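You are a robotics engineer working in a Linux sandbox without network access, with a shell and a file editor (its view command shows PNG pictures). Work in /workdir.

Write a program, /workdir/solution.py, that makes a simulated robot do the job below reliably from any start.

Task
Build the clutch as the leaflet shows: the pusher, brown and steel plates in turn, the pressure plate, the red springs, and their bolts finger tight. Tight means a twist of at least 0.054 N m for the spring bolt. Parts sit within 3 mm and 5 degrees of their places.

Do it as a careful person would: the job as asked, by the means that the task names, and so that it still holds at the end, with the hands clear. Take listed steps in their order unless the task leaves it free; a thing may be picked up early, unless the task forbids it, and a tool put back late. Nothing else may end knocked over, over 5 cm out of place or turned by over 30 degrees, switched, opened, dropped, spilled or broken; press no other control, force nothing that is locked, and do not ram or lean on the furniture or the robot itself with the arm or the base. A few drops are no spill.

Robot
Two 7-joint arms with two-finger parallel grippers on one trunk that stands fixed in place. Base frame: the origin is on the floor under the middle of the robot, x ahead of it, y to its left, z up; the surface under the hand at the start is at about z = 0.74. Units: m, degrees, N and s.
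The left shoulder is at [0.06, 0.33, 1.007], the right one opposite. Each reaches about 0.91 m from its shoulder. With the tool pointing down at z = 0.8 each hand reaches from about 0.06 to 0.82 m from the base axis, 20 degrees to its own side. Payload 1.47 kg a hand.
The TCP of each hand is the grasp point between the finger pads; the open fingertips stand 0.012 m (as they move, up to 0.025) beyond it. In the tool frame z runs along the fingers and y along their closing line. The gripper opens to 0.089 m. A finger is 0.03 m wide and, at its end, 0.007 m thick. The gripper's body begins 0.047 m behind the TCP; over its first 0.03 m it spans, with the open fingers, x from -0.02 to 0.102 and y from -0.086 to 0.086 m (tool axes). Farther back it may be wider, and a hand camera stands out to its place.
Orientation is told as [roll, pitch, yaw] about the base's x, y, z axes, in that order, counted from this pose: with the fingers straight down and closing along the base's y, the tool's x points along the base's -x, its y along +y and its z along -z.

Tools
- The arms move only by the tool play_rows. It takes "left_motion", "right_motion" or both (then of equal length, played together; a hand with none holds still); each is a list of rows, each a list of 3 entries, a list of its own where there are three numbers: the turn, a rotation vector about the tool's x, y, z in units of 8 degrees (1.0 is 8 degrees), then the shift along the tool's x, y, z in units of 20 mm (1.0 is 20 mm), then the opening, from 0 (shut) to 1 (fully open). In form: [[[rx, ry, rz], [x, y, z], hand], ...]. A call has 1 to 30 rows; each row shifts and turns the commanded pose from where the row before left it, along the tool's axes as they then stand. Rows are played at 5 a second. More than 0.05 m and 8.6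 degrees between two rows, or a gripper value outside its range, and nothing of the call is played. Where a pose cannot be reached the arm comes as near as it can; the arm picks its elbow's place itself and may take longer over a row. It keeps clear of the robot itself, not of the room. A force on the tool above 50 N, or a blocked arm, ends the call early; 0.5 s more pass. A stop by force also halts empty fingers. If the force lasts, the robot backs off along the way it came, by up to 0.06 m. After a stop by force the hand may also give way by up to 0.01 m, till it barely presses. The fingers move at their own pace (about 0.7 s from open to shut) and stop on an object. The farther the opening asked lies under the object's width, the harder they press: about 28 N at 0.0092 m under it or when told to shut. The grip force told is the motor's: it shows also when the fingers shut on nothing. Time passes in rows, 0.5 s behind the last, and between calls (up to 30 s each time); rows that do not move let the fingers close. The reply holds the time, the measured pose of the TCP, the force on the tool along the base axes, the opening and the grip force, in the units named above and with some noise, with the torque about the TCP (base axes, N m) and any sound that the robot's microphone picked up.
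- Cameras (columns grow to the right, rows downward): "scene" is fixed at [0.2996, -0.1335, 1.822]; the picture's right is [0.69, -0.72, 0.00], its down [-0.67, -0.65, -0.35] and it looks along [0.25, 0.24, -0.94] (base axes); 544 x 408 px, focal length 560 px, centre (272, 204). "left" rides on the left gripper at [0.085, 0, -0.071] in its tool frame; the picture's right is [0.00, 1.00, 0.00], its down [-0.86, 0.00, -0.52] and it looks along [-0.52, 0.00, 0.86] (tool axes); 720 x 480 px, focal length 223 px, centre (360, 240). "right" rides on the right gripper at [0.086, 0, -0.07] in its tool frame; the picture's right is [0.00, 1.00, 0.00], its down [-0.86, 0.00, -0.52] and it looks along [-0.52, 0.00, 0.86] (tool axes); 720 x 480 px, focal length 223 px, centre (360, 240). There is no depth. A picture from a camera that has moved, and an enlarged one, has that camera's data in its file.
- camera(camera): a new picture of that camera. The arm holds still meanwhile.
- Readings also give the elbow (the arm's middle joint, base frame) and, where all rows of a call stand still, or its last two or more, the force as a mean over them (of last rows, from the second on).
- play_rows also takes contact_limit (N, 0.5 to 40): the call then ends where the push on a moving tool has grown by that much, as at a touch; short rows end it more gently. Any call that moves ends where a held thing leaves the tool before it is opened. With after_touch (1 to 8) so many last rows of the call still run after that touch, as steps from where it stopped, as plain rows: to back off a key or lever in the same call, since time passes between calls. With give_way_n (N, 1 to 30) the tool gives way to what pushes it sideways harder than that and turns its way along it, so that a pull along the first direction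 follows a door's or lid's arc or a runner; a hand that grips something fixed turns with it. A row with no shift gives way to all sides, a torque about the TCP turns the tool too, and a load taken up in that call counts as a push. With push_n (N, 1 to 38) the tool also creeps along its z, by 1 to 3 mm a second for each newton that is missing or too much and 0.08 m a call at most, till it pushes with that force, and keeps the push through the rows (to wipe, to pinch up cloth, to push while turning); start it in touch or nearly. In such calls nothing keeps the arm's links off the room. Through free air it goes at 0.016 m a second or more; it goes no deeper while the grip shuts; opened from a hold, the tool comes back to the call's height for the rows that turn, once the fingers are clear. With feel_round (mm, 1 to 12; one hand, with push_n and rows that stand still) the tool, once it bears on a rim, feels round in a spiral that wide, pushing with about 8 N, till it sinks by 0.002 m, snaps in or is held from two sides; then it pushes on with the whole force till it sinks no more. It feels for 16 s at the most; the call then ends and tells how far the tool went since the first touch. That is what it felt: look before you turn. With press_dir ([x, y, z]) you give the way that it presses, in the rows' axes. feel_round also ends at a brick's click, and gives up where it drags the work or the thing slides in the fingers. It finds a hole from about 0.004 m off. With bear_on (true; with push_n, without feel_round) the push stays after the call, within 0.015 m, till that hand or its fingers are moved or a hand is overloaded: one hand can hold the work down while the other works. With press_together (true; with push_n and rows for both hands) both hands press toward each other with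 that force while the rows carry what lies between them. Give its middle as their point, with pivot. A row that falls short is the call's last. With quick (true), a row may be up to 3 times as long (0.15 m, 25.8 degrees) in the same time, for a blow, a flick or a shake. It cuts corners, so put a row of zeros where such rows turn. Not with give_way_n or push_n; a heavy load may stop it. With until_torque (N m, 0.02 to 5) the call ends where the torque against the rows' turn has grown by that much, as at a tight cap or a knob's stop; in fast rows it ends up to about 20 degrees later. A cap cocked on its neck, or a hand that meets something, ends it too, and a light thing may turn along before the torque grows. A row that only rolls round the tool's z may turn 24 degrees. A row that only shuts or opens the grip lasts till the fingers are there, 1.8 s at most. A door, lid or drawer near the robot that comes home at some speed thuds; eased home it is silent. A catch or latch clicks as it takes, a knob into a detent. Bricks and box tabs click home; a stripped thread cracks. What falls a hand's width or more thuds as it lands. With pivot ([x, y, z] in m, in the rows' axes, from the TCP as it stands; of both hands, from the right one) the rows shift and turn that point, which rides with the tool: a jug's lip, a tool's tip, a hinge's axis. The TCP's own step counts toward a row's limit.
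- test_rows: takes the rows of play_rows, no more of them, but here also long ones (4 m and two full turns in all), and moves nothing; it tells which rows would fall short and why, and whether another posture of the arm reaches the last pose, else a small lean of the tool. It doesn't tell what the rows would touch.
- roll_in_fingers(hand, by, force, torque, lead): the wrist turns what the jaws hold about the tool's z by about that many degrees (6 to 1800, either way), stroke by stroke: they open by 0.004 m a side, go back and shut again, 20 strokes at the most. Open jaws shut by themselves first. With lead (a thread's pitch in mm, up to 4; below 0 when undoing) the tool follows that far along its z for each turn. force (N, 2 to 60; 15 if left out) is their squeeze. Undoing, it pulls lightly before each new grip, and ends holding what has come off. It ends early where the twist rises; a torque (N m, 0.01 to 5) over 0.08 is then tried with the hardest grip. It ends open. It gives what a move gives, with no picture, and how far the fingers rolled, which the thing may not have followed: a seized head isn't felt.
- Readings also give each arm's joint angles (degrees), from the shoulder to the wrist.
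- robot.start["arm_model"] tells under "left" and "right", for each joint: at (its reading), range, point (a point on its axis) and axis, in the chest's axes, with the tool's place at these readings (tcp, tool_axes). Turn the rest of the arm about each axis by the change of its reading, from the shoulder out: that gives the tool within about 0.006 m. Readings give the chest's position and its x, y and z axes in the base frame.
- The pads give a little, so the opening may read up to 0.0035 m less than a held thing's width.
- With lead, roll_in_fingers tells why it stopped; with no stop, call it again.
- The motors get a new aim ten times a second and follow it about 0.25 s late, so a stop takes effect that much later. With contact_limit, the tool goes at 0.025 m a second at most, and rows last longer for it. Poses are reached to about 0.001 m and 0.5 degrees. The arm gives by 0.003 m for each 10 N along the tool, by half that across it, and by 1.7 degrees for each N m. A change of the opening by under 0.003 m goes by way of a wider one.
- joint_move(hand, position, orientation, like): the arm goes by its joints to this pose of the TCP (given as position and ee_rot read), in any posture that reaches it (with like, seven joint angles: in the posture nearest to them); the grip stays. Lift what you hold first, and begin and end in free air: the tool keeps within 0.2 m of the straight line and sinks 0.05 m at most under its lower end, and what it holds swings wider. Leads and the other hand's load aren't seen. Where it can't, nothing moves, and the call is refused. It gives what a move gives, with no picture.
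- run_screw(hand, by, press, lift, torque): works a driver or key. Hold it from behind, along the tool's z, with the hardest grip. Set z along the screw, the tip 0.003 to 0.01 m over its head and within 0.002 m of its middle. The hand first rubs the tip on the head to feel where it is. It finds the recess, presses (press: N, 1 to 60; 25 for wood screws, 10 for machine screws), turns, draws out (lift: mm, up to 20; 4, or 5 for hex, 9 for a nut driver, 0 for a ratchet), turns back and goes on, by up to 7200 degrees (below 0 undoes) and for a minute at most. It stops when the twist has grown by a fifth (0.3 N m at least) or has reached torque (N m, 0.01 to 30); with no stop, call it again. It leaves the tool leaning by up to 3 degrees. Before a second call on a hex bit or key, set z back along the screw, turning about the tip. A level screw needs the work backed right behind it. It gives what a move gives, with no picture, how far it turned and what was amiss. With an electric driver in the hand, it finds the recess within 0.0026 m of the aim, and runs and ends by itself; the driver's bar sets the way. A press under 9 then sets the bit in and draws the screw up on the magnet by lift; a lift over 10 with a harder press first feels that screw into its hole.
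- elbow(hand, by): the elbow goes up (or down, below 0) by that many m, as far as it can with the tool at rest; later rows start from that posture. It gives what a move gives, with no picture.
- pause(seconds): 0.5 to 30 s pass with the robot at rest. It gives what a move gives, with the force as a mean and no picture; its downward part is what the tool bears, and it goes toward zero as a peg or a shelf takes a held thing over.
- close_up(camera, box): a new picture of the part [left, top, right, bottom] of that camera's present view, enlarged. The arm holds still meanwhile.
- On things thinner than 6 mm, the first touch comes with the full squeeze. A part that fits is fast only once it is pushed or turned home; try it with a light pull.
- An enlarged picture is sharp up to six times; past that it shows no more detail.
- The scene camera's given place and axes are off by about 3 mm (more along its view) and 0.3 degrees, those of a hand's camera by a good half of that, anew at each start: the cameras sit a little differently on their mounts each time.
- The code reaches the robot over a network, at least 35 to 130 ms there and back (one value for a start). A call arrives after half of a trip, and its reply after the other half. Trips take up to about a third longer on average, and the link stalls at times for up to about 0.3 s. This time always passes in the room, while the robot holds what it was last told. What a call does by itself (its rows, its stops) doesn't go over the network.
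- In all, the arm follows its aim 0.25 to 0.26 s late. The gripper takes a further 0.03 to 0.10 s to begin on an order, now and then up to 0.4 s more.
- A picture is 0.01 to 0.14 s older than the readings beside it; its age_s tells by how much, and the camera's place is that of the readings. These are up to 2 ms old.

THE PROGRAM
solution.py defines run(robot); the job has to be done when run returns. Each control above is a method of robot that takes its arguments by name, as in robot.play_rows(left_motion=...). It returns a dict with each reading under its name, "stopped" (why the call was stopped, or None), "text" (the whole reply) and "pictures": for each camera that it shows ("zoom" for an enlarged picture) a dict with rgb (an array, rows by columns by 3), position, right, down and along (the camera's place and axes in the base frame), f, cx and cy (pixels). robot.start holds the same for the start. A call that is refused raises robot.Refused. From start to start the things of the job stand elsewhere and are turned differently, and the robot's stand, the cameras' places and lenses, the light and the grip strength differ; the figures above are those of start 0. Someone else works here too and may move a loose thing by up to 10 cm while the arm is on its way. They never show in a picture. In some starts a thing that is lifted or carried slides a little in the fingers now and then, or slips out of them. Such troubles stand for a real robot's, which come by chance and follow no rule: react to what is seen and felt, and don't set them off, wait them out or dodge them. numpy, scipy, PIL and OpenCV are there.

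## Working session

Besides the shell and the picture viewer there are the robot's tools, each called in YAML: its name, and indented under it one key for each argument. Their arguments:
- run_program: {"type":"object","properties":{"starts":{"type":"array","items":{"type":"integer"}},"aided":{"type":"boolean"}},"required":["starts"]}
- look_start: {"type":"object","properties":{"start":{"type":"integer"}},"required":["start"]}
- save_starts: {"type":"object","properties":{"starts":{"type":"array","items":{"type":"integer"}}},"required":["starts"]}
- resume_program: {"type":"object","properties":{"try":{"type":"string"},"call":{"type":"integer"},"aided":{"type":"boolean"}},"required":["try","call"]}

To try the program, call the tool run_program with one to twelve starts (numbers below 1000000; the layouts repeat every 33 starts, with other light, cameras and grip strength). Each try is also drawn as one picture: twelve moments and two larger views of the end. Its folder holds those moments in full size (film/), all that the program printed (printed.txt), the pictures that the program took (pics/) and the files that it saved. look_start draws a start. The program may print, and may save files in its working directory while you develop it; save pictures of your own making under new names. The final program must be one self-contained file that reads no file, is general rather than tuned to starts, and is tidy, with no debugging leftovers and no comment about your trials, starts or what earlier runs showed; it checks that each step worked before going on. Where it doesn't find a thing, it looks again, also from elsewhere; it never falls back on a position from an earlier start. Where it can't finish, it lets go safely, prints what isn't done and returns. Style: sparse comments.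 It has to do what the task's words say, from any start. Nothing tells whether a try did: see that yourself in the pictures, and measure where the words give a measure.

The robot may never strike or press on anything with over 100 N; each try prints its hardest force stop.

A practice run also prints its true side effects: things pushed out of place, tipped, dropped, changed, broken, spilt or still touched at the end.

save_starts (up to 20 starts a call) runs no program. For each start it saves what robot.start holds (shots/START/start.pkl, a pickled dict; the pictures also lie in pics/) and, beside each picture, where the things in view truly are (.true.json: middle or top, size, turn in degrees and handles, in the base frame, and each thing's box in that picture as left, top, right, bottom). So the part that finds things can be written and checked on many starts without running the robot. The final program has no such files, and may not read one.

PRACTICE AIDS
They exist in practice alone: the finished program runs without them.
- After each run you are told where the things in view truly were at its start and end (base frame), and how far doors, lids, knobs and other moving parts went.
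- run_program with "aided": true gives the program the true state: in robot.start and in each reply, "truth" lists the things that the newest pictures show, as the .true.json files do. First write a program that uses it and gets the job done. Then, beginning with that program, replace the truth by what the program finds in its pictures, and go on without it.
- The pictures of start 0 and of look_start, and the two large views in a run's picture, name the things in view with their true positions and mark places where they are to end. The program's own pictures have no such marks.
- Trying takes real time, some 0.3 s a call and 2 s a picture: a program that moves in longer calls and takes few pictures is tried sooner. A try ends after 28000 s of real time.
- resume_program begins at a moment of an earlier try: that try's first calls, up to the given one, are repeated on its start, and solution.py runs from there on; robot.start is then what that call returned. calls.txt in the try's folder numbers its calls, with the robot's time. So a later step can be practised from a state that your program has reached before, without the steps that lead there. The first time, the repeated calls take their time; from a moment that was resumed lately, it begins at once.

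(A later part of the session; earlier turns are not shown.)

run_program:
  starts: [792,795,798,801,804,807,816,819,821,822]

```text
start 792: the program ran to its end; ended at 2465 s after 1285 calls; force stops 0; side effects: none; picture: runs/039_start792/film.png
truly, at the start (base frame, m): clutch basket middle [0.465, 0.119, 0.788], turned 180.0 degrees; friction plate middle [0.421, 0.454, 0.761], turned -69.0 degrees; friction plate middle [0.472, 0.324, 0.761], turned -60.0 degrees; friction plate middle [0.552, 0.505, 0.761], turned -83.0 degrees; friction plate middle [0.603, 0.374, 0.761], turned -64.0 degrees; steel plate middle [0.504, -0.086, 0.761], turned -81.0 degrees; steel plate middle [0.51, -0.226, 0.761], turned -92.0 degrees; steel plate middle [0.644, -0.08, 0.761], turned -76.0 degrees; pressure plate middle [0.65, -0.22, 0.771], turned -78.0 degrees; clutch pusher middle [0.758, 0.352, 0.751], turned -86.0 degrees; clutch spring middle [0.582, 0.091, 0.753], turned 64.0 degrees; clutch spring middle [0.676, 0.036, 0.761], turned 126.0 degrees; clutch spring middle [0.757, -0.027, 0.753], turned 117.0 degrees; clutch spring middle [0.585, 0.038, 0.753], turned 5.0 degrees; spring bolt middle [0.702, 0.071, 0.758], turned -115.0 degrees; spring bolt middle [0.698, 0.18, 0.76], turned -160.0 degrees
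truly, at the end (base frame, m): clutch basket middle [0.465, 0.119, 0.788], turned 180.0 degrees; friction plate middle [0.465, 0.119, 0.794], turned 180.0 degrees; friction plate middle [0.465, 0.119, 0.785], turned -1.0 degrees; friction plate middle [0.465, 0.119, 0.799], turned 180.0 degrees; friction plate middle [0.465, 0.12, 0.79], turned 0.0 degrees; steel plate middle [0.465, 0.119, 0.788], turned 0.0 degrees; steel plate middle [0.464, 0.119, 0.796], turned -121.0 degrees; steel plate middle [0.465, 0.118, 0.792], turned 1.0 degrees; pressure plate middle [0.465, 0.119, 0.812], turned 0.0 degrees; clutch pusher middle [0.465, 0.119, 0.796], turned -69.0 degrees; clutch spring middle [0.482, 0.137, 0.823], turned 22.0 degrees; clutch spring middle [0.447, 0.102, 0.823], turned 118.0 degrees; clutch spring middle [0.482, 0.101, 0.823], turned 129.0 degrees; clutch spring middle [0.446, 0.136, 0.823], turned -7.0 degrees; spring bolt middle [0.483, 0.101, 0.835], turned -86.0 degrees; spring bolt middle [0.447, 0.137, 0.835], turned 169.0 degrees
Trouble with the steel plate: the steel plate left the right hand
Trouble with the steel plate: the steel plate left the right hand
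Trouble with the steel plate: the steel plate does not lie flat in the basket
Trouble with the bolt: the bolt left the left hand
Trouble with the bolt: no bolt could be found and reached
Trouble with the bolt: the bolt left the left hand
The clutch is built.

start 795: the program ran to its end; ended at 1446 s after 892 calls; force stops 0; side effects: none; picture: runs/039_start795/film.png
truly, at the start (base frame, m): clutch basket middle [0.471, 0.016, 0.788], turned 91.0 degrees; friction plate middle [0.504, 0.325, 0.761], turned -89.0 degrees; friction plate middle [0.507, 0.185, 0.761], turned -80.0 degrees; friction plate middle [0.644, 0.328, 0.761], turned -103.0 degrees; friction plate middle [0.647, 0.188, 0.761], turned -84.0 degrees; steel plate middle [0.485, -0.179, 0.761], turned -81.0 degrees; steel plate middle [0.489, -0.319, 0.761], turned -92.0 degrees; steel plate middle [0.625, -0.175, 0.761], turned -76.0 degrees; pressure plate middle [0.629, -0.315, 0.771], turned -78.0 degrees; clutch pusher middle [0.591, -0.072, 0.751], turned 126.0 degrees; clutch spring middle [0.62, 0.058, 0.753], turned -51.0 degrees; clutch spring middle [0.584, -0.026, 0.753], turned -68.0 degrees; clutch spring middle [0.759, 0.225, 0.753], turned -27.0 degrees; clutch spring middle [0.859, -0.269, 0.753], turned -53.0 degrees; spring bolt middle [0.582, 0.079, 0.752], turned 161.0 degrees; spring bolt middle [0.598, -0.01, 0.752], turned 147.0 degrees
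truly, at the end (base frame, m): clutch basket middle [0.471, 0.016, 0.788], turned 91.0 degrees; friction plate middle [0.471, 0.016, 0.799], turned -179.0 degrees; friction plate middle [0.471, 0.016, 0.785], turned -89.0 degrees; friction plate middle [0.471, 0.016, 0.794], turned 91.0 degrees; friction plate middle [0.471, 0.016, 0.79], turned 0.0 degrees; steel plate middle [0.471, 0.015, 0.788], turned 1.0 degrees; steel plate middle [0.471, 0.016, 0.797], turned 0.0 degrees; steel plate middle [0.471, 0.016, 0.792], turned -89.0 degrees; pressure plate middle [0.521, -0.09, 0.772], turned -17.0 degrees; clutch pusher middle [0.471, 0.016, 0.796], turned 78.0 degrees; clutch spring middle [0.62, 0.058, 0.753], turned -51.0 degrees; clutch spring middle [0.584, -0.026, 0.753], turned -68.0 degrees; clutch spring middle [0.759, 0.225, 0.753], turned -27.0 degrees; clutch spring middle [0.859, -0.269, 0.753], turned -53.0 degrees; spring bolt middle [0.582, 0.079, 0.752], turned 161.0 degrees; spring bolt middle [0.598, -0.01, 0.752], turned 147.0 degrees
Trouble with the brown plate: the brown plate left the right hand
Trouble with the brown plate: the brown plate left the left hand
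Trouble with the brown plate: no brown plate could be found and reached
Trouble with the brown plate: the brown plate has turned in the fingers
Trouble with the pressure plate: the pressure plate left the right hand
Trouble with the pressure plate: the basket cannot be made out
Trouble with the pressure plate: the basket cannot be made out
Trouble with the pressure plate: the basket is not in sight
Trouble with the pressure plate: the basket cannot be made out
Trouble with the pressure plate: the basket is not in sight
Trouble with the pressure plate: the basket is not in sight
Trouble with the pressure plate: the basket is not in sight
Trouble with the pressure plate: the basket cannot be made out
Trouble with the pressure plate: the basket cannot be made out
Trouble with the pressure plate: the basket is not in sight
Trouble with the pressure plate: the basket cannot be made out
Not done: pressure plate, spring, spring, spring, spring, bolt, bolt, bolt, bolt

start 798: the program ran to its end; ended at 2130 s after 1124 calls; force stops 0; side effects: none; picture: runs/039_start798/film.png
truly, at the start (base frame, m): clutch basket middle [0.416, 0.012, 0.788], turned -172.0 degrees; friction plate middle [0.485, 0.377, 0.761], turned -88.0 degrees; friction plate middle [0.49, 0.237, 0.761], turned -79.0 degrees; friction plate middle [0.625, 0.382, 0.761], turned -102.0 degrees; friction plate middle [0.63, 0.242, 0.761], turned -83.0 degrees; steel plate middle [0.523, -0.175, 0.761], turned -83.0 degrees; steel plate middle [0.523, -0.315, 0.761], turned -94.0 degrees; steel plate middle [0.663, -0.175, 0.761], turned -78.0 degrees; pressure plate middle [0.663, -0.315, 0.771], turned -80.0 degrees; clutch pusher middle [0.759, -0.217, 0.751], turned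 97.0 degrees; clutch spring middle [0.557, -0.009, 0.753], turned -69.0 degrees; clutch spring middle [0.554, 0.068, 0.753], turned 42.0 degrees; clutch spring middle [0.627, 0.092, 0.748], turned 90.0 degrees; clutch spring middle [0.628, -0.005, 0.748], turned 87.0 degrees; spring bolt middle [0.595, 0.096, 0.752], turned 1.0 degrees; spring bolt middle [0.671, 0.034, 0.764], turned 180.0 degrees
truly, at the end (base frame, m): clutch basket middle [0.416, 0.012, 0.788], turned -172.0 degrees; friction plate middle [0.416, 0.012, 0.794], turned 98.0 degrees; friction plate middle [0.416, 0.011, 0.785], turned -82.0 degrees; friction plate middle [0.416, 0.011, 0.799], turned 99.0 degrees; friction plate middle [0.416, 0.012, 0.79], turned -82.0 degrees; steel plate middle [0.415, 0.011, 0.788], turned 9.0 degrees; steel plate middle [0.416, 0.012, 0.796], turned -172.0 degrees; steel plate middle [0.415, 0.011, 0.792], turned -82.0 degrees; pressure plate middle [0.416, 0.012, 0.812], turned 8.0 degrees; clutch pusher middle [0.416, 0.012, 0.796], turned 123.0 degrees; clutch spring middle [0.431, 0.032, 0.823], turned -65.0 degrees; clutch spring middle [0.396, 0.027, 0.823], turned 38.0 degrees; clutch spring middle [0.436, -0.004, 0.823], turned -154.0 degrees; clutch spring middle [0.4, -0.008, 0.823], turned 141.0 degrees; spring bolt middle [0.4, -0.009, 0.835], turned -17.0 degrees; spring bolt middle [0.395, 0.027, 0.835], turned 163.0 degrees
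The clutch is built.

start 801: the program ran to its end; ended at 1867 s after 993 calls; force stops 0; side effects: cl friction1 on the floor; picture: runs/039_start801/film.png
truly, at the start (base frame, m): clutch basket middle [0.562, 0.094, 0.788], turned -90.0 degrees; friction plate middle [0.485, 0.477, 0.761], turned -82.0 degrees; friction plate middle [0.505, 0.338, 0.761], turned -73.0 degrees; friction plate middle [0.623, 0.497, 0.761], turned -96.0 degrees; friction plate middle [0.644, 0.358, 0.761], turned -77.0 degrees; steel plate middle [0.575, -0.079, 0.761], turned -83.0 degrees; steel plate middle [0.577, -0.219, 0.761], turned -94.0 degrees; steel plate middle [0.715, -0.078, 0.761], turned -78.0 degrees; pressure plate middle [0.717, -0.218, 0.771], turned -80.0 degrees; clutch pusher middle [0.709, 0.202, 0.751], turned 148.0 degrees; clutch spring middle [0.673, 0.041, 0.761], turned 79.0 degrees; clutch spring middle [0.694, 0.131, 0.761], turned 91.0 degrees; clutch spring middle [0.714, 0.073, 0.761], turned -177.0 degrees; clutch spring middle [0.455, 0.0, 0.753], turned -100.0 degrees; spring bolt middle [0.803, 0.167, 0.752], turned -176.0 degrees; spring bolt middle [0.804, 0.056, 0.752], turned 30.0 degrees
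truly, at the end (base frame, m): clutch basket middle [0.561, 0.094, 0.788], turned -90.0 degrees; friction plate middle [0.562, 0.094, 0.79], turned -180.0 degrees; friction plate middle [0.246, 0.459, 0.001], turned -40.0 degrees; friction plate middle [0.562, 0.094, 0.794], turned -180.0 degrees; friction plate middle [0.562, 0.095, 0.785], turned 0.0 degrees; steel plate middle [0.561, 0.094, 0.788], turned 0.0 degrees; steel plate middle [0.561, 0.094, 0.797], turned -179.0 degrees; steel plate middle [0.562, 0.095, 0.792], turned -91.0 degrees; pressure plate middle [0.717, -0.218, 0.771], turned -80.0 degrees; clutch pusher middle [0.562, 0.094, 0.796], turned -142.0 degrees; clutch spring middle [0.673, 0.041, 0.761], turned 79.0 degrees; clutch spring middle [0.694, 0.131, 0.761], turned 91.0 degrees; clutch spring middle [0.714, 0.073, 0.761], turned -177.0 degrees; clutch spring middle [0.455, 0.0, 0.753], turned -100.0 degrees; spring bolt middle [0.803, 0.167, 0.752], turned -176.0 degrees; spring bolt middle [0.804, 0.056, 0.752], turned 30.0 degrees
Trouble with the brown plate: the brown plate left the left hand
Trouble with the brown plate: no brown plate could be found and reached
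Trouble with the brown plate: no brown plate could be found and reached
Trouble with the brown plate: no brown plate could be found and reached
Trouble with the brown plate: no brown plate could be found and reached
Trouble with the brown plate: no brown plate could be found and reached
Trouble with the brown plate: no brown plate could be found and reached
Trouble with the brown plate: no brown plate could be found and reached
Trouble with the brown plate: no brown plate could be found and reached
Trouble with the brown plate: no brown plate could be found and reached
Trouble with the brown plate: no brown plate could be found and reached
Trouble with the brown plate: no brown plate could be found and reached
Trouble with the brown plate: no brown plate could be found and reached
Not done: brown plate, pressure plate, spring, spring, spring, spring, bolt, bolt, bolt, bolt

start 804: the program ran to its end; ended at 2200 s after 1178 calls; force stops 0; side effects: none; picture: runs/039_start804/film.png
truly, at the start (base frame, m): clutch basket middle [0.49, 0.069, 0.788], turned 174.0 degrees; friction plate middle [0.451, 0.393, 0.761], turned -88.0 degrees; friction plate middle [0.455, 0.253, 0.761], turned -79.0 degrees; friction plate middle [0.591, 0.397, 0.761], turned -102.0 degrees; friction plate middle [0.595, 0.257, 0.761], turned -83.0 degrees; steel plate middle [0.494, -0.14, 0.761], turned -78.0 degrees; steel plate middle [0.505, -0.279, 0.761], turned -89.0 degrees; steel plate middle [0.633, -0.129, 0.761], turned -73.0 degrees; pressure plate middle [0.644, -0.268, 0.771], turned -75.0 degrees; clutch pusher middle [0.626, 0.035, 0.751], turned 108.0 degrees; clutch spring middle [0.621, -0.035, 0.748], turned -45.0 degrees; clutch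 spring middle [0.747, -0.103, 0.753], turned 11.0 degrees; clutch spring middle [0.672, 0.04, 0.761], turned 90.0 degrees; clutch spring middle [0.752, 0.054, 0.753], turned -69.0 degrees; spring bolt middle [0.716, 0.122, 0.764], turned 90.0 degrees; spring bolt middle [0.61, 0.146, 0.752], turned -130.0 degrees
truly, at the end (base frame, m): clutch basket middle [0.49, 0.069, 0.788], turned 174.0 degrees; friction plate middle [0.49, 0.068, 0.794], turned 174.0 degrees; friction plate middle [0.489, 0.069, 0.785], turned -96.0 degrees; friction plate middle [0.49, 0.068, 0.799], turned 174.0 degrees; friction plate middle [0.489, 0.069, 0.79], turned -6.0 degrees; steel plate middle [0.49, 0.068, 0.788], turned -6.0 degrees; steel plate middle [0.49, 0.069, 0.796], turned -97.0 degrees; steel plate middle [0.49, 0.069, 0.792], turned -96.0 degrees; pressure plate middle [0.49, 0.069, 0.812], turned -6.0 degrees; clutch spring middle [0.47, 0.052, 0.823], turned -71.0 degrees; clutch spring middle [0.474, 0.089, 0.823], turned 61.0 degrees; clutch spring middle [0.505, 0.049, 0.823], turned 57.0 degrees; clutch spring middle [0.51, 0.085, 0.823], turned -96.0 degrees; spring bolt middle [0.506, 0.049, 0.835], turned 73.0 degrees; spring bolt middle [0.47, 0.053, 0.835], turned -163.0 degrees; spring bolt middle [0.51, 0.085, 0.835], turned 88.0 degrees
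Trouble with the steel plate: the steel plate does not lie flat in the basket
Trouble with the steel plate: the steel plate was caught in the basket
Trouble with the spring: the spring is no longer where it was
Trouble with the spring: the spring left the right hand
The clutch is built.

start 807: the program ran to its end; ended at 1427 s after 884 calls; force stops 0; side effects: none; picture: runs/039_start807/film.png
truly, at the start (base frame, m): clutch basket middle [0.528, 0.11, 0.788], turned -90.0 degrees; friction plate middle [0.479, 0.447, 0.761], turned -86.0 degrees; friction plate middle [0.488, 0.307, 0.761], turned -77.0 degrees; friction plate middle [0.618, 0.456, 0.761], turned -100.0 degrees; friction plate middle [0.628, 0.316, 0.761], turned -81.0 degrees; steel plate middle [0.523, -0.075, 0.761], turned -83.0 degrees; steel plate middle [0.523, -0.215, 0.761], turned -94.0 degrees; steel plate middle [0.663, -0.075, 0.761], turned -78.0 degrees; pressure plate middle [0.663, -0.215, 0.771], turned -80.0 degrees; clutch pusher middle [0.68, 0.139, 0.758], turned 76.0 degrees; clutch spring middle [0.395, 0.176, 0.753], turned -100.0 degrees; clutch spring middle [0.68, 0.016, 0.753], turned -76.0 degrees; clutch spring middle [0.761, 0.043, 0.753], turned -174.0 degrees; clutch spring middle [0.758, 0.124, 0.753], turned -175.0 degrees; spring bolt middle [0.757, 0.238, 0.752], turned -159.0 degrees; spring bolt middle [0.697, 0.092, 0.764], turned 178.0 degrees
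truly, at the end (base frame, m): clutch basket middle [0.528, 0.11, 0.788], turned -90.0 degrees; friction plate middle [0.528, 0.111, 0.794], turned -180.0 degrees; friction plate middle [0.528, 0.11, 0.785], turned 1.0 degrees; friction plate middle [0.618, 0.456, 0.761], turned -100.0 degrees; friction plate middle [0.528, 0.111, 0.79], turned 0.0 degrees; steel plate middle [0.527, 0.11, 0.788], turned 1.0 degrees; steel plate middle [0.288, -0.063, 0.741], turned -10.0 degrees; steel plate middle [0.527, 0.11, 0.792], turned -89.0 degrees; pressure plate middle [0.663, -0.215, 0.771], turned -80.0 degrees; clutch pusher middle [0.528, 0.11, 0.796], turned 86.0 degrees; clutch spring middle [0.395, 0.176, 0.753], turned -100.0 degrees; clutch spring middle [0.68, 0.016, 0.753], turned -76.0 degrees; clutch spring middle [0.761, 0.043, 0.753], turned -174.0 degrees; clutch spring middle [0.758, 0.124, 0.753], turned -175.0 degrees; spring bolt middle [0.757, 0.238, 0.752], turned -159.0 degrees; spring bolt middle [0.697, 0.092, 0.764], turned 178.0 degrees
Trouble with the steel plate: the steel plate left the right hand
Trouble with the steel plate: the fingers did not shut on the steel plate
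Trouble with the steel plate: the fingers did not shut on the steel plate
Trouble with the steel plate: no steel plate could be found and reached
Trouble with the steel plate: the fingers did not shut on the steel plate
Trouble with the steel plate: the fingers did not shut on the steel plate
Trouble with the steel plate: the steel plate is no longer where it was
Trouble with the steel plate: the fingers did not shut on the steel plate
Trouble with the steel plate: the fingers did not shut on the steel plate
Trouble with the steel plate: the fingers did not shut on the steel plate
Trouble with the steel plate: the steel plate is no longer where it was
Trouble with the steel plate: the fingers did not shut on the steel plate
Not done: steel plate, brown plate, pressure plate, spring, spring, spring, spring, bolt, bolt, bolt, bolt

start 816: the program ran to its end; ended at 2045 s after 1067 calls; force stops 0; side effects: none; picture: runs/039_start816/film.png
truly, at the start (base frame, m): clutch basket middle [0.528, 0.06, 0.788], turned -90.0 degrees; friction plate middle [0.432, 0.415, 0.761], turned -80.0 degrees; friction plate middle [0.456, 0.278, 0.761], turned -71.0 degrees; friction plate middle [0.57, 0.44, 0.761], turned -94.0 degrees; friction plate middle [0.594, 0.302, 0.761], turned -75.0 degrees; steel plate middle [0.523, -0.125, 0.761], turned -83.0 degrees; steel plate middle [0.523, -0.265, 0.761], turned -94.0 degrees; steel plate middle [0.663, -0.125, 0.761], turned -78.0 degrees; pressure plate middle [0.663, -0.265, 0.771], turned -80.0 degrees; clutch pusher middle [0.429, -0.131, 0.751], turned 72.0 degrees; clutch spring middle [0.673, -0.021, 0.761], turned -51.0 degrees; clutch spring middle [0.404, 0.069, 0.753], turned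 -93.0 degrees; clutch spring middle [0.752, -0.002, 0.753], turned 118.0 degrees; clutch spring middle [0.757, -0.093, 0.753], turned 152.0 degrees; spring bolt middle [0.755, -0.144, 0.752], turned 6.0 degrees; spring bolt middle [0.429, 0.022, 0.752], turned -154.0 degrees
truly, at the end (base frame, m): clutch basket middle [0.528, 0.06, 0.788], turned -90.0 degrees; friction plate middle [0.528, 0.061, 0.794], turned 180.0 degrees; friction plate middle [0.528, 0.06, 0.785], turned 0.0 degrees; friction plate middle [0.528, 0.061, 0.799], turned 180.0 degrees; friction plate middle [0.528, 0.06, 0.79], turned 0.0 degrees; steel plate middle [0.528, 0.06, 0.788], turned 1.0 degrees; steel plate middle [0.528, 0.06, 0.796], turned 120.0 degrees; steel plate middle [0.528, 0.06, 0.792], turned -90.0 degrees; pressure plate middle [0.528, 0.06, 0.812], turned 0.0 degrees; clutch pusher middle [0.528, 0.061, 0.796], turned 67.0 degrees; clutch spring middle [0.51, 0.043, 0.823], turned -17.0 degrees; clutch spring middle [0.51, 0.079, 0.823], turned -103.0 degrees; clutch spring middle [0.546, 0.042, 0.823], turned 148.0 degrees; clutch spring middle [0.546, 0.079, 0.823], turned -153.0 degrees; spring bolt middle [0.546, 0.078, 0.835], turned 20.0 degrees; spring bolt middle [0.51, 0.078, 0.835], turned -160.0 degrees
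Trouble with the steel plate: the steel plate has turned in the fingers
The clutch is built.

start 819: the program ran to its end; ended at 2186 s after 1175 calls; force stops 0; side effects: none; picture: runs/039_start819/film.png
truly, at the start (base frame, m): clutch basket middle [0.464, 0.044, 0.788], turned -7.0 degrees; friction plate middle [0.51, 0.447, 0.761], turned -99.0 degrees; friction plate middle [0.488, 0.309, 0.761], turned -90.0 degrees; friction plate middle [0.648, 0.426, 0.761], turned -113.0 degrees; friction plate middle [0.627, 0.288, 0.761], turned -94.0 degrees; steel plate middle [0.504, -0.126, 0.761], turned -87.0 degrees; steel plate middle [0.496, -0.265, 0.761], turned -98.0 degrees; steel plate middle [0.644, -0.134, 0.761], turned -82.0 degrees; pressure plate middle [0.635, -0.274, 0.771], turned -84.0 degrees; clutch pusher middle [0.672, 0.126, 0.758], turned -17.0 degrees; clutch spring middle [0.604, 0.108, 0.748], turned 87.0 degrees; clutch spring middle [0.799, -0.2, 0.753], turned 109.0 degrees; clutch spring middle [0.613, -0.036, 0.748], turned -41.0 degrees; clutch spring middle [0.628, 0.167, 0.748], turned 4.0 degrees; spring bolt middle [0.774, 0.058, 0.75], turned -120.0 degrees; spring bolt middle [0.752, 0.143, 0.752], turned 133.0 degrees
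truly, at the end (base frame, m): clutch basket middle [0.463, 0.045, 0.788], turned -7.0 degrees; friction plate middle [0.464, 0.044, 0.794], turned 172.0 degrees; friction plate middle [0.463, 0.045, 0.785], turned 172.0 degrees; friction plate middle [0.463, 0.045, 0.799], turned 173.0 degrees; friction plate middle [0.463, 0.045, 0.79], turned 172.0 degrees; steel plate middle [0.463, 0.044, 0.788], turned -9.0 degrees; steel plate middle [0.464, 0.044, 0.796], turned -97.0 degrees; steel plate middle [0.463, 0.045, 0.792], turned -98.0 degrees; pressure plate middle [0.463, 0.044, 0.812], turned -7.0 degrees; clutch pusher middle [0.464, 0.044, 0.796], turned -6.0 degrees; clutch spring middle [0.443, 0.029, 0.823], turned 73.0 degrees; clutch spring middle [0.448, 0.065, 0.823], turned 158.0 degrees; clutch spring middle [0.478, 0.024, 0.823], turned 31.0 degrees; clutch spring middle [0.483, 0.06, 0.823], turned 23.0 degrees; spring bolt middle [0.479, 0.024, 0.835], turned -138.0 degrees; spring bolt middle [0.483, 0.06, 0.835], turned 116.0 degrees
Trouble with the spring: the spring is no longer where it was
The clutch is built.

start 821: the program ran to its end; ended at 2286 s after 1240 calls; force stops 0; side effects: none; picture: runs/039_start821/film.png
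truly, at the start (base frame, m): clutch basket middle [0.582, 0.121, 0.788], turned -92.0 degrees; friction plate middle [0.467, 0.482, 0.761], turned -103.0 degrees; friction plate middle [0.435, 0.346, 0.761], turned -94.0 degrees; friction plate middle [0.603, 0.449, 0.761], turned -117.0 degrees; friction plate middle [0.571, 0.313, 0.761], turned -98.0 degrees; steel plate middle [0.558, -0.074, 0.761], turned -88.0 degrees; steel plate middle [0.546, -0.213, 0.761], turned -99.0 degrees; steel plate middle [0.697, -0.086, 0.761], turned -83.0 degrees; pressure plate middle [0.685, -0.225, 0.771], turned -85.0 degrees; clutch pusher middle [0.686, 0.041, 0.758], turned -62.0 degrees; clutch spring middle [0.808, -0.072, 0.753], turned -110.0 degrees; clutch spring middle [0.708, 0.086, 0.761], turned 137.0 degrees; clutch spring middle [0.441, 0.118, 0.753], turned 122.0 degrees; clutch spring middle [0.457, 0.189, 0.753], turned 80.0 degrees; spring bolt middle [0.766, 0.172, 0.764], turned 90.0 degrees; spring bolt middle [0.808, 0.142, 0.752], turned -5.0 degrees
truly, at the end (base frame, m): clutch basket middle [0.582, 0.121, 0.788], turned -92.0 degrees; friction plate middle [0.581, 0.121, 0.799], turned 178.0 degrees; friction plate middle [0.582, 0.122, 0.79], turned 178.0 degrees; friction plate middle [0.582, 0.121, 0.794], turned 178.0 degrees; friction plate middle [0.581, 0.122, 0.785], turned 179.0 degrees; steel plate middle [0.582, 0.121, 0.788], turned -1.0 degrees; steel plate middle [0.581, 0.121, 0.796], turned 178.0 degrees; steel plate middle [0.581, 0.122, 0.792], turned -93.0 degrees; pressure plate middle [0.582, 0.121, 0.812], turned -92.0 degrees; clutch spring middle [0.6, 0.139, 0.823], turned -72.0 degrees; clutch spring middle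 [0.564, 0.14, 0.823], turned -170.0 degrees; clutch spring middle [0.562, 0.103, 0.823], turned 134.0 degrees; clutch spring middle [0.599, 0.102, 0.823], turned 71.0 degrees; spring bolt middle [0.564, 0.14, 0.835], turned 63.0 degrees; spring bolt middle [0.563, 0.104, 0.835], turned -42.0 degrees; spring bolt middle [0.6, 0.139, 0.835], turned 153.0 degrees
Trouble with the brown plate: the brown plate left the left hand
Trouble with the bolt: the fingers met something beside the bolt
The clutch is built.

start 822: the program ran to its end; ended at 2052 s after 1026 calls; force stops 0; side effects: none; picture: runs/039_start822/film.png
truly, at the start (base frame, m): clutch basket middle [0.578, 0.01, 0.788], turned -90.0 degrees; friction plate middle [0.528, 0.416, 0.761], turned -113.0 degrees; friction plate middle [0.473, 0.288, 0.761], turned -104.0 degrees; friction plate middle [0.657, 0.361, 0.761], turned -127.0 degrees; friction plate middle [0.601, 0.232, 0.761], turned -108.0 degrees; steel plate middle [0.603, -0.191, 0.761], turned -82.0 degrees; steel plate middle [0.606, -0.331, 0.761], turned -93.0 degrees; steel plate middle [0.743, -0.188, 0.761], turned -77.0 degrees; pressure plate middle [0.746, -0.328, 0.771], turned -79.0 degrees; clutch pusher middle [0.692, 0.01, 0.764], turned 90.0 degrees; clutch spring middle [0.673, 0.058, 0.753], turned -170.0 degrees; clutch spring middle [0.662, -0.029, 0.754], turned 89.0 degrees; clutch spring middle [0.807, 0.005, 0.753], turned -37.0 degrees; clutch spring middle [0.732, -0.06, 0.761], turned 1.0 degrees; spring bolt middle [0.474, 0.086, 0.752], turned -65.0 degrees; spring bolt middle [0.685, -0.071, 0.76], turned 118.0 degrees
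truly, at the end (base frame, m): clutch basket middle [0.578, 0.01, 0.788], turned -90.0 degrees; friction plate middle [0.578, 0.01, 0.799], turned 180.0 degrees; friction plate middle [0.578, 0.01, 0.79], turned -179.0 degrees; friction plate middle [0.578, 0.01, 0.794], turned 90.0 degrees; friction plate middle [0.578, 0.01, 0.785], turned 180.0 degrees; steel plate middle [0.577, 0.01, 0.788], turned -90.0 degrees; steel plate middle [0.578, 0.01, 0.796], turned 0.0 degrees; steel plate middle [0.578, 0.01, 0.792], turned -89.0 degrees; pressure plate middle [0.577, 0.01, 0.812], turned 0.0 degrees; clutch pusher middle [0.578, 0.01, 0.796], turned 42.0 degrees; clutch spring middle [0.559, -0.007, 0.823], turned -146.0 degrees; clutch spring middle [0.56, 0.028, 0.823], turned -53.0 degrees; clutch spring middle [0.595, 0.028, 0.823], turned -53.0 degrees; clutch spring middle [0.596, -0.007, 0.823], turned 3.0 degrees; spring bolt middle [0.56, 0.028, 0.835], turned -71.0 degrees; spring bolt middle [0.596, -0.008, 0.835], turned 109.0 degrees
The clutch is built.
```

```bash
cd /workdir; ls runs/039_start795 runs/039_start795/film; ls runs/039_start795/pics | wc -l; head -5 runs/039_start801/calls.txt | cut -c1-250; cat src/d_arms.py
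```

```text
runs/039_start795:
calls.txt
film
film.png
pics
printed.txt
solution.py

runs/039_start795/film:
00_0s.png
01_39s.png
02_104s.png
03_160s.png
04_221s.png
05_316s.png
06_495s.png
07_706s.png
08_873s.png
09_1033s.png
10_1278s.png
11_1446s.png
530
1 3.3 s joint_move
2 6.6 s joint_move
3 8.2 s play_rows
4 8.3 s close_up
5 11.1 s play_rows


# ---------------------------------------------------------------- arms

TRAVEL_HEIGHT = TABLE + 0.18
FINGER_GAP = 3.5 * MM


@dataclass(eq=False)
class Load:
    """What a hand holds: its pose in the tool's frame, its width there, and by which end."""
    shape: Shape
    pose: Pose
    width: float
    end: int

    @property
    def body(self):
        return self.pose.at(np.r_[self.shape.edges[:, 0], [0 * Z]])


class Arm:
    """One arm with its gripper and camera; `latest` holds the readings that both arms share."""

    def __init__(self, robot, name, latest):
        self.robot, self.name, self.latest = robot, name, latest
        self.side = 1 if name == "left" else -1
        self.shoulder = np.array(latest["chest position"]) + [0.06, 0.33 * self.side, 0]
        self.rest = Pose(self.shoulder + [0.3, 0.07 * self.side, 0.07], pointing_down(170 * self.side))
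        self.opening = FULLY_OPEN
        self.lens = robot.start["pictures"][name]
        self.camera = self.pose.inverse() @ eye_of(self.lens)
        self.other = self.load = self.table_hue = None

    @property
    def pose(self):
        R = Rotation.from_euler("xyz", self.latest[f"{self.name}_ee_rot"], degrees=True).as_matrix()
        return Pose(np.array(self.latest[f"{self.name}_position"]), R @ TOOL_DOWN)

    @property
    def width(self):
        return self.latest[f"{self.name}_grip_width"]

    def call(self, tool, **arguments):
        try:
            reply = getattr(self.robot, tool)(**arguments)
        except self.robot.Refused as refusal:
            raise Trouble(f"{tool} was refused: {refusal}") from refusal
        self.latest.update(reply)
        return reply

    def outward(self, point):
        return bearing(point - self.shoulder)

    def facing(self, point, lean=0):
        """The tool's turn with the camera outward and the fingers leaning that way."""
        return pointing_down(self.outward(point) + 180) @ turn(Y, lean)

    def stretch(self, pose):
        """The distance from shoulder to wrist that a pose asks for."""
        d = pose.local(self.shoulder) + 0.247 * Z
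        return np.hypot(np.hypot(d[0], d[1]) - 0.076, d[2])

    def posture(self, pose):
        """The tool's swing out of the vertical, and its yaw counted from the camera facing outward."""
        S = swing(-Z, pose.axis)
        return rotvec_of(S), wrap(bearing((S.T @ pose.R @ TOOL_DOWN)[:, 0]) - self.outward(pose.p) - 180)

    def effort(self, pose):
        """How awkward a pose is for the arm; infinite if it is out of range."""
        stretch, (lean, yaw) = self.stretch(pose), self.posture(pose)
        backward = max(0, -pose.axis @ heading(self.outward(pose.p)))
        if not 0.24 < stretch < 0.63 or abs(yaw) > 165 or backward > 0.6:
            return np.inf
        return (yaw / 100) ** 2 + 0.8 * lean @ lean + 4 * backward ** 2 + (max(0, stretch - 0.55) / 0.08) ** 2

    def route(self, targets, step, turn_step, ease=False):
        """Poses from here through the targets, never rolling the wrist through its stop."""
        poses, yaw = [self.pose], self.side * self.latest[f"{self.name}_joint angles"][6]
        for end in targets:
            start = poses[-1]
            (s0, y0), (s1, y1) = self.posture(start), self.posture(end)
            y0 = yaw + wrap(y0 - yaw)
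            yaw = y0 + wrap(y1 - y0) if abs(wrap(y1 - y0)) < 20 else y1
            y0, y1 = y0 + self.outward(start.p) + 180, yaw + self.outward(end.p) + 180
            turned = np.hypot(np.degrees(np.linalg.norm(s1 - s0)), y1 - y0)
            count = int(max(np.linalg.norm(end.p - start.p) / step, turned / turn_step)) + 1
            shares = np.arange(1, count + 1) / count
            if ease and end is targets[-1]:
                shares = np.r_[shares[:-1], 1 - np.array([0.4, 0.1, 0, 0]) / count]
            poses += [Pose(start.p + (end.p - start.p) * t, spin(s0 + (s1 - s0) * t) @ pointing_down(y0 + (y1 - y0) * t))
                      for t in shares]
        return [a.inverse() @ b for a, b in zip(poses, poses[1:])]

    def rows(self, steps):
        return {f"{self.name}_motion": [[(np.degrees(rotvec_of(s.R)) / 8).tolist(), (s.p / 0.02).tolist(),
                                         float(self.opening / FULLY_OPEN)] for s in steps]}

    def play(self, steps, **options):
        """Plays steps in the tool's frame; False if a contact limit ended them."""
        for first in range(0, len(steps), 30):
            stopped = self.call("play_rows", **self.rows(steps[first:first + 30]), **options)["stopped"]
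            if self.load and self.width < (0.58 * self.load.width if self.load.end else 2.5 * MM):
                lost, self.load = self.load, None
                raise Trouble(f"the {lost.shape.name} left the {self.name} hand")
            if stopped and not options:
                raise Trouble(stopped)
            if stopped:
                return False
        return True

    def is_at(self, pose, slack=1):
        error = self.pose.inverse() @ pose
        return max(np.linalg.norm(error.p) / (5 * MM), np.linalg.norm(rotvec_of(error.R)) / np.radians(3)) < slack

    def move(self, *targets):
        """Goes through the targets and makes up for a small miss; tells whether the hand got there."""
        for way in (targets, targets[-1:]):
            self.play(self.route(way, 0.022 if self.load else 0.035, 7.5, ease=True))
            if self.is_at(way[-1]) or not self.is_at(way[-1], 4):
                break
        return self.is_at(targets[-1])

    def jump(self, pose):
        """Goes to a pose by the joints, into the arm's natural posture."""
        angles = Rotation.from_matrix(pose.R @ TOOL_DOWN).as_euler("xyz", degrees=True)
        like = [-self.side * self.outward(pose.p), -30, 0, 125, 0, 85, self.side * self.posture(pose)[1]]
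        self.call("joint_move", hand=self.name, position=pose.p.tolist(), orientation=angles.tolist(), like=like)

    def way_up(self, pose):
        """From a pose straight up, then to travel height, clear of the leaflet and well within reach."""
        height = TRAVEL_HEIGHT + (max(0, -(self.load.body @ pose.R[2]).min() - 0.045) if self.load else 0)
        if pose.p[2] >= height:
            return [pose]
        top = pose.shifted(Z * (height - pose.p[2]))
        back = max(0, self.stretch(top) - 0.6, top.p[0] - 0.72)
        return [pose.shifted(Z * min(0.04, top.p[2] - pose.p[2])), top.shifted(-back * heading(self.outward(pose.p)))]

    def way_to(self, target):
        return self.way_up(self.pose) + self.way_up(target)[::-1] + [target.shifted(0)]

    def would_reach(self, target):
        reply = self.robot.test_rows(**self.rows(self.route(self.way_to(target), 0.15, 30)[:30]))
        return not any("fall short" in key for key in reply)

    def travel(self, target):
        if not self.move(*self.way_to(target)):
            self.move(*self.way_up(self.pose))
            self.jump(self.rest)
            if not self.move(*self.way_to(target)):
                raise Trouble(f"the {self.name} hand cannot get where it should")

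    def park(self):
        if not self.is_at(self.rest):
            if self.pose.p[2] < TRAVEL_HEIGHT + 0.08 or self.pose.tilt < 170:
                self.move(*self.way_up(self.pose), self.rest)
            self.jump(self.rest)

    def settle(self, target, within=0.4 * MM, tries=8):
        """Creeps up on a nearby pose against the joints' friction."""
        if not self.is_at(target) and not self.move(target):
            raise Trouble(f"the {self.name} hand cannot get where it should")
        for attempt in range(tries):
            error = self.pose.inverse() @ target
            twist = rotvec_of(error.R)
            twisted = np.degrees(np.linalg.norm(twist)) > 0.6
            if np.linalg.norm(error.p * [1, 1, 0.6]) < within * (1 + attempt / tries) and not twisted:
                return
            gain = 0.45 if np.linalg.norm(error.p) < 1.5 * MM else 0.85
            self.play([Pose(gain * error.p, spin(0.7 * twist * twisted))])

    def slide(self, end, way, stride=5 * MM, limit=4):
        """Goes along a line in short strokes, steering back onto it after each; returns how far it fell short."""
        for _ in range(int(np.linalg.norm(end.p - self.pose.p) / stride) + 4):
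            here = self.pose
            left = (end.p - here.p) @ way
            step = way * min(left, stride) + 0.6 * (end.p - here.p - left * way)
            if left < 0.6 * MM or not self.play([Pose(here.R.T @ step, np.eye(3))], contact_limit=limit):
                break
        return (end.p - self.pose.p) @ way

    def withdraw(self, way, distance):
        if self.slide(self.pose.shifted(way * distance), way, 12 * MM, 15) > 3 * MM:
            raise Trouble(f"the {self.name} hand is caught")

    def grip(self, opening):
        self.opening = opening
        self.play([flat(0, 0, 0)] * 2)

    def take(self, shape, pose, width, end):
        """Shuts the fingers on a part that is at this pose."""
        self.grip(0)
        if abs(self.width - width + 0.8 * MM) > 2 * MM if end else self.width < 4 * MM:
            self.grip(width + 2 * FINGER_GAP)
            self.withdraw(-self.pose.axis, 0.015)
            raise Trouble(f"the fingers did not shut on the {shape.name}")
        self.load = load_of(shape, self.pose.inverse() @ pose, width if end else self.width, end)

    def release(self, gap):
        width, self.load = self.load.width, None
        self.grip(width + gap)

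    def picture(self, box):
        picture = self.call("close_up", camera=self.name, box=[float(v) for v in box])["pictures"]["zoom"]
        return View(picture, self.camera, [(arm.pose, arm.width) for arm in (self, self.other)], self.table_hue)

    def look(self, point, radius):
        """An enlarged picture of what lies within radius of a point."""
        q = (self.pose @ self.camera).local(point)
        size = np.array(self.lens["rgb"].shape[1::-1])
        middle = self.lens["f"] * q[:2] / q[2] + [self.lens["cx"], self.lens["cy"]]
        half = np.clip(self.lens["f"] * radius * (q @ q) / q[2] ** 3, size[1] / 12, size[1] / 2) * size / size[1]
        middle = np.clip(middle, half, size - half)
        return self.picture(np.r_[middle - half, middle + half])
```

```bash
cd /workdir && cat src/e_survey.py src/f_grasps.py
```

```text
# ---------------------------------------------------------------- survey of the table
# A stencil gives the distance in mm from a thing's outline, below zero inside it.

def ring_stencil(x, y):
    return np.abs(np.hypot(x, y) - 49.5) - 5


def disc_stencil(radius):
    return lambda x, y: np.hypot(x, y) - radius


def block_stencil(x0, x1, y0, y1, *_):
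    return lambda x, y: np.maximum(np.maximum(x0 - x, x - x1), np.maximum(y0 - y, y - y1))


def leaflet_stencil(x, y):
    return np.where(x < 20, block_stencil(0, 99, -210, 210)(x, y), 99)


@dataclass(eq=False)
class Loose:
    """A part on the table: the shapes it may have, about where its middle is, and its pose once known."""
    shapes: list
    place: np.ndarray
    pose: Pose = None


class Survey:
    """Where things are, from their colour and outline in views from high above."""
    STEP = 2 * MM
    XS, YS = np.arange(0.27, 0.97, STEP), np.arange(-0.5, 0.64, STEP)

    def __init__(self, views):
        self.views = views
        self.weights = [np.ones(view.image.shape[:2], np.float32) for view in views]
        self.leaflets = [fit(views, LEAFLET, pose, (4, 3, 2, 1.3), (5, 0.01, 0.01, 0.01, 0.01, 3))
                         for _, pose in self.by_colour("cold", leaflet_stencil, 220, [0], range(-30, 31, 3), 0.6)]
        for pose in self.leaflets:
            self.blank(pose, [(x, y, z) for x, z in ((-4, 0), (150, 270), (250, 0)) for y in (-225, 225)])
        self.basket = self.find_basket()
        self.trays = self.by_edges(TRAY, range(0, 180, 2), 2)
        self.loose = []
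        for shape, colour, stencil in ((COVER, "metal", disc_stencil(54.5)), (BROWN, "brown", ring_stencil),
                                       (STEEL, "metal", ring_stencil)):
            for _, pose in self.by_colour(colour, stencil, 56, [3, 13, 23], least=0.7 if shape is COVER else 0.3):
                self.loose.append(Loose([shape], pose.p))
                self.blank(pose, np.r_[circle(63, -3)[:, 0], circle(63, 3)[:, 0]])
        self.racks = self.by_edges(RACK, range(0, 360, 4), 1)
        heights = np.full((len(self.YS), len(self.XS)), 15.0)
        for poses, block, height in ((self.trays, TRAY_BLOCKS[0], 22), (self.racks, RACK_BLOCKS[0], 27),
                                     ([self.basket], BASE_BLOCKS[0], 23)):
            for pose in poses:
                heights[block_stencil(*block)(*(pose.local(self.grid(0)) / MM).T[:2]).T < 0] = height
        rims = [pose.at(rim.middle) for rim in RIMS for pose in self.by_edges(rim, [0], 2)]
        self.faint = [Loose([COVER], part.place) for part in self.loose if STEEL in part.shapes]
        self.faint += [Loose([shape], place) for place in rims for shape in (BROWN, STEEL, COVER)]
        for shapes, colour in (([SPRING], "red"), ([BOLT, PUSHER], "metal")):
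            for score, pose in self.by_colour(colour, disc_stencil(8), 20, [heights], least=0.12, rim=(9, 16), strict=1.6):
                if abs(pose.p[1] - self.basket.p[1]) < 0.41:
                    (self.loose if score > 0.3 else self.faint).append(Loose(shapes, pose.p))
        self.loose.sort(key=lambda part: np.linalg.norm(part.place - self.basket.p))
        self.views = self.weights = None

    def grid(self, height):
        return np.stack(np.broadcast_arrays(self.XS, self.YS[:, None], TABLE + height * MM), -1)

    def mosaic(self, layers, height, after=np.atleast_3d):
        """The mean of one layer per view as they fall on a level."""
        total = count = 0
        points = self.grid(height)
        for view, layer, weight in zip(self.views, layers, self.weights):
            pixels = view.project(points)
            share = sample(weight, pixels, cv2.BORDER_CONSTANT)[..., None]
            total, count = total + share * after(sample(layer, pixels)), count + share
        return total / np.maximum(count, 0.5)

    def peaks(self, trials, least, apart):
        """Scores and poses at the peaks of trials (scores, height, yaw), at least `apart` mm from each other."""
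        best, heights, yaws = np.zeros((3, len(self.YS), len(self.XS)), np.float32)
        for scores, height, yaw in trials:
            better = scores > best
            for kept, new in ((best, scores), (heights, height), (yaws, yaw)):
                np.copyto(kept, new, where=better)
        found = []
        while best.max() > least:
            i, j = np.unravel_index(best.argmax(), best.shape)
            found.append((best[i, j], flat(self.XS[j], self.YS[i], TABLE + heights[i, j] * MM, yaws[i, j])))
            cv2.circle(best, (int(j), int(i)), int(apart * MM / self.STEP), 0, -1)
        return found

    def by_colour(self, colour, stencil, size, heights, yaws=(0,), least=0.4, rim=(1, 10), strict=1.0):
        """Scores and poses at which a stencil of that radius holds the colour and its rim does not, best first."""
        masks = [tint(view.image, view.table_hue, colour) for view in self.views]
        ticks = np.arange(-((size + rim[1]) // 2), (size + rim[1]) // 2 + 1) * 2.0
        grid = np.stack(np.broadcast_arrays(ticks, ticks[:, None], 0), -1)

        def trials():
            for height in heights:
                mosaic = self.mosaic(masks, height)
                for yaw in yaws:
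                    distance = stencil(*np.moveaxis(grid @ turn(Z, yaw), -1, 0)[:2])
                    inside, outside = distance < 0, (distance > rim[0]) & (distance < rim[1])
                    kernel = np.float32(inside / inside.sum() - strict * outside / outside.sum())
                    yield cv2.filter2D(mosaic, -1, kernel, borderType=cv2.BORDER_CONSTANT), height, yaw
        return self.peaks(trials(), least, size)

    def by_edges(self, shape, yaws, count):
        """Poses of things on the table whose flat tops meet the edges in the views."""
        points, tangents = shape.edges[:, 0], shape.edges[:, 1]
        levels = [(cv2.pyrDown(self.mosaic([view.image for view in self.views], z / MM, edge_field)), points[:, 2] == z)
                  for z in np.unique(points[:, 2])]

        def trials():
            for yaw in yaws:
                R = turn(Z, yaw).T[:, :2]
                scores = sum(correlate(field, points[on] @ R, tangents[on] @ R, 2 * self.STEP) for field, on in levels)
                yield cv2.pyrUp(scores / len(points))[:len(self.YS), :len(self.XS)], 0, yaw
        return [self.refined(shape, pose) for _, pose in self.peaks(trials(), 0.1, shape.radius / MM)[:count]]

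    def refined(self, shape, pose):
        views = [view for view in self.views if view.covers(pose.p, -50)]
        return fit(views, shape, pose, (4, 3, 2, 1.3), (5, 5, 0.01, 0.01, 0.01, 3))

    def find_basket(self):
        found = []
        for _, rough in self.by_colour("cold", block_stencil(*BASE_BLOCKS[0]), 112, [12], range(0, 180, 5), 0.3)[:3]:
            views = [view for view in self.views if view.covers(rough.p, -50)]
            turns = [turn(Z, rough.yaw + off) for off in range(-8, 9, 2)]
            pose = search(views, BASKET, turns, np.r_[rough.p[:2], TABLE] + BASKET.middle, (24, 24, 0), 1.4 * MM)
            pose = self.refined(BASKET, pose)
            found.append((support(views, WALL, pose, 1.2 * MM), BASKET, pose))
        agreement, _, pose = best_of(found)
        if agreement < 0.3:
            raise Trouble("the basket is not in sight")
        self.blank(pose, np.r_[circle(72, 10), circle(72, 38), circle(64, 73), circle(38, 108)][:, 0])
        return pose

    def blank(self, pose, points):
        """Leaves what lies within the hull of a thing's points (mm) out of later searches."""
        for view, weight in zip(self.views, self.weights):
            corners = view.project(pose.at(np.array(points) * MM)).clip(-1e4, 1e4)
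            cv2.fillConvexPoly(weight, cv2.convexHull(corners.astype(np.int32)), 0)


# ---------------------------------------------------------------- free space and grasps

class Relief:
    """Heights over the table around a place, grown sideways by several margins."""
    MARGINS = {0: 7.0, 1: 4.0, 2: 2.2, 3: 1.2, 5: 0.5, 8: 0.15, 12: 0.0}
    HALF = 500

    def __init__(self, focus, things):
        self.corner = focus[:2] - self.HALF * MM
        outlines = []
        for pose, blocks, pegs in things:
            outlines += [pose.at(np.array([(x, y, top) for x in (x0, x1) for y in (y0, y1)]) * MM)
                         for x0, x1, y0, y1, top in blocks]
            outlines += [pose.at(circle(r, top, 24, (x, y))[:, 0] * MM) for x, y, r, top in pegs]
        heights = np.zeros((2 * self.HALF,) * 2, np.uint16)
        for outline in sorted(outlines, key=lambda points: points[:, 2].max()):
            top = max(0, round((outline[:, 2].max() - TABLE) / MM))
            cv2.fillConvexPoly(heights, cv2.convexHull(self.cells(outline)), top)
        self.maps = {margin: cv2.dilate(heights, disc(margin)) for margin in self.MARGINS}

    def cells(self, points):
        return np.round((points[:, :2] - self.corner) / MM).astype(np.int32).clip(0, 2 * self.HALF - 1)

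    def ground(self, points):
        """The points, set down on what lies under them."""
        x, y = self.cells(points).T
        return np.c_[points[:, :2], TABLE + self.maps[0][y, x] * MM]

    def risk(self, points):
        """0 where all points are well clear, more the closer they come, infinite if they touch."""
        x, y = self.cells(points).T
        above, risk = (points[:, 2] - TABLE) / MM, np.inf
        for margin, heights in self.maps.items():
            if (above < heights[y, x] + 1 + 0.15 * margin).any():
                break
            risk = self.MARGINS[margin]
        return risk


@dataclass(eq=False)
class Grasp:
    """A tool pose and the width between the pads; end is 0 for a hold that only serves to move a part elsewhere."""
    tool: Pose
    width: float
    cost: float = 0.0
    end: int = 1


def end_face(shape, pose, end):
    """The frame at one end of a part, its z pointing away from the part."""
    pose = pose if end > 0 else pose.flipped(shape.middle)
    return pose.shifted(shape.length * pose.axis)


def end_grasp(depth, pitch=0.0, offset=15):
    """The tool in an end's frame, the pads' deepest corner `depth` mm down and `offset` mm beside the axis."""
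    side, R = np.copysign(1, pitch), TOOL_DOWN @ turn(Y, pitch)
    return Pose(np.array([side * offset, 0, -depth]) * MM - R @ [-15 * MM * side, 0, TIP], R)


def end_grasps(shape, pose, pitches):
    """Ways to hold a part across its axis at one end."""
    for (end, width, start, depth), pitch, offset in product(shape.grips, pitches, (15, 10, 6, 2.5, 0, -2.5, -5)):
        tool = end_grasp(depth, pitch, offset)
        x, _, z = tool.local(np.arange(-depth + 0.25, -start, 0.5)[:, None] * Z * MM).T / MM
        inside = np.minimum(15 - np.abs(x), TIP / MM - z)
        contact = 0.5 * (inside > 1.5).sum()
        cost = 0.4 * max(0, 6 - contact) + 0.3 * max(0, 6 - inside.max()) + abs(pitch) / 90 + abs(x.mean()) / 40
        face = end_face(shape, pose, end)
        for roll in range(0, 360, 15) if contact >= 3 else ():
            yield Grasp(face.rolled(roll) @ tool, width * MM, cost, end)


def rough_grasps(shape, pose):
    """Ways to take a small part from above where it is widest, best along or across its axis."""
    for off, lean in product(range(0, 360, 15), (0, 12, -12, 20, -20, 30, -30, 45, -45)):
        R = pointing_down(bearing(pose.axis) + off) @ turn(Y, lean)
        body = pose.at(shape.edges[:, 0]) @ R
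        a, b = (body[across > across.max() - 0.4 * MM].mean(0) for across in (body[:, 1], -body[:, 1]))
        askew = abs(np.sin(np.radians(2 * off)) * np.sin(np.radians(pose.tilt)))
        for offset, depth in product((0, 5, -5, 8.5, -8.5, 11.5, -11.5), (5, 3, 1.5)) if askew < 0.6 else ():
            tool = Pose(R @ [(a[0] + b[0]) / 2 + offset * MM, (a[1] + b[1]) / 2, max(a[2], b[2]) + depth * MM - TIP], R)
            cost = 3 * askew + np.linalg.norm((a - b)[::2]) / (4 * MM) + (offset / 10) ** 2 + (5 - depth) ** 2 / 6
            if cost < 3.5:
                yield Grasp(tool, round(a[1] - b[1], 3), cost, 0)


def ring_grasps(shape, pose):
    """Ways to hold a ring across a tab or tooth, the deeper the better."""
    radius, width = (51.05, 18.3) if shape is BROWN else (47.8, 13.4)
    pitches = (0, 20, -20, 40, -40) if pose.tilt > 15 else (0,)
    for angle, side, depth, pitch in product(np.arange(0, 360, 1.5 * len(pitches)), (90, -90), (9.5, 6, 2.2, -1.2), pitches):
        off, R = abs(wrap(angle, shape.period)), pointing_down(angle + side) @ turn(Y, pitch)
        if off <= 16.5 and (depth > 3 or not pitch):
            tool = Pose((heading(angle) * radius - depth * Z) * MM - R @ (TIP * Z), R)
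            yield Grasp(pose @ tool, width * MM, (off / 13) ** 4 + (9.5 - depth) / 3, int(not pitch))


def rim_grasps(pose):
    """Ways to pinch the rim of the pressure plate when its knob is underneath."""
    for out, side, slant, radius in product(heading(np.arange(0, 360, 10)), (1, -1), (0, 15, 31, 36, 45), (36, 38, 40)):
        R = turn(np.cross(Z, out), slant) @ axes_from(side * Z, -out)
        across = side * R[:, 1]
        width = across @ ((47.5 - radius) * out + 10 * Z)
        tool = Pose((radius * out + across * width / 2) * MM - TIP * R[:, 2], R)
        yield Grasp(pose @ tool, round(width) * MM, slant / 10 + radius - 36, 0)


def grasps(shape, pose):
    if shape is COVER:
        pitches = np.arange(-60.0, 61, 15) if pose.tilt > 15 else (0.0,)
        found = rim_grasps(pose) if pose.tilt > 90 else end_grasps(shape, pose, pitches)
    elif shape.period:
        found = ring_grasps(shape, pose)
    else:
        pitches = np.outer([0.0, 10, 20, 30, 40, 55, 70, 80, 90], [1, -1]).ravel()
        found = [*end_grasps(shape, pose, pitches), *rough_grasps(shape, pose)]
    return [grasp for grasp in found if grasp.tool.tilt > 119]


def load_of(shape, held, width, end):
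    """A part as it comes to lie between the pads; a spring's held end counts as its top."""
    if end and not shape.period:
        if shape is SPRING and end < 0:
            held, end = held.flipped(shape.middle), 1
        R = axes_from(Y, held.axis * [1, 0, 1])
        held = Pose(held.at(shape.middle) * [1, 0, 1] - R @ shape.middle, R)
    return Load(shape, held, width, end)


def can_place(load):
    """Whether a part can go to its seat as it is held."""
    shape, held = load.shape, load.pose
    pitch = np.degrees(np.arctan2(held.axis[0], -held.axis[2]))
    if load.end < 1 or shape is BOLT and load.width > 15 * MM:
        return False
    if shape is COVER:
        return held.tilt > 174 and np.linalg.norm(held.p[:2]) < 5 * MM and abs(wrap(held.yaw - 45, 90)) < 7
    if shape.period:
        return held.tilt > 174
    if shape is PUSHER:
        return abs(pitch) < 4 and abs(held.p[0]) < 1.1 * MM and held.p[2] > TIP + 13.3 * MM
    return -16 < pitch < 42
```

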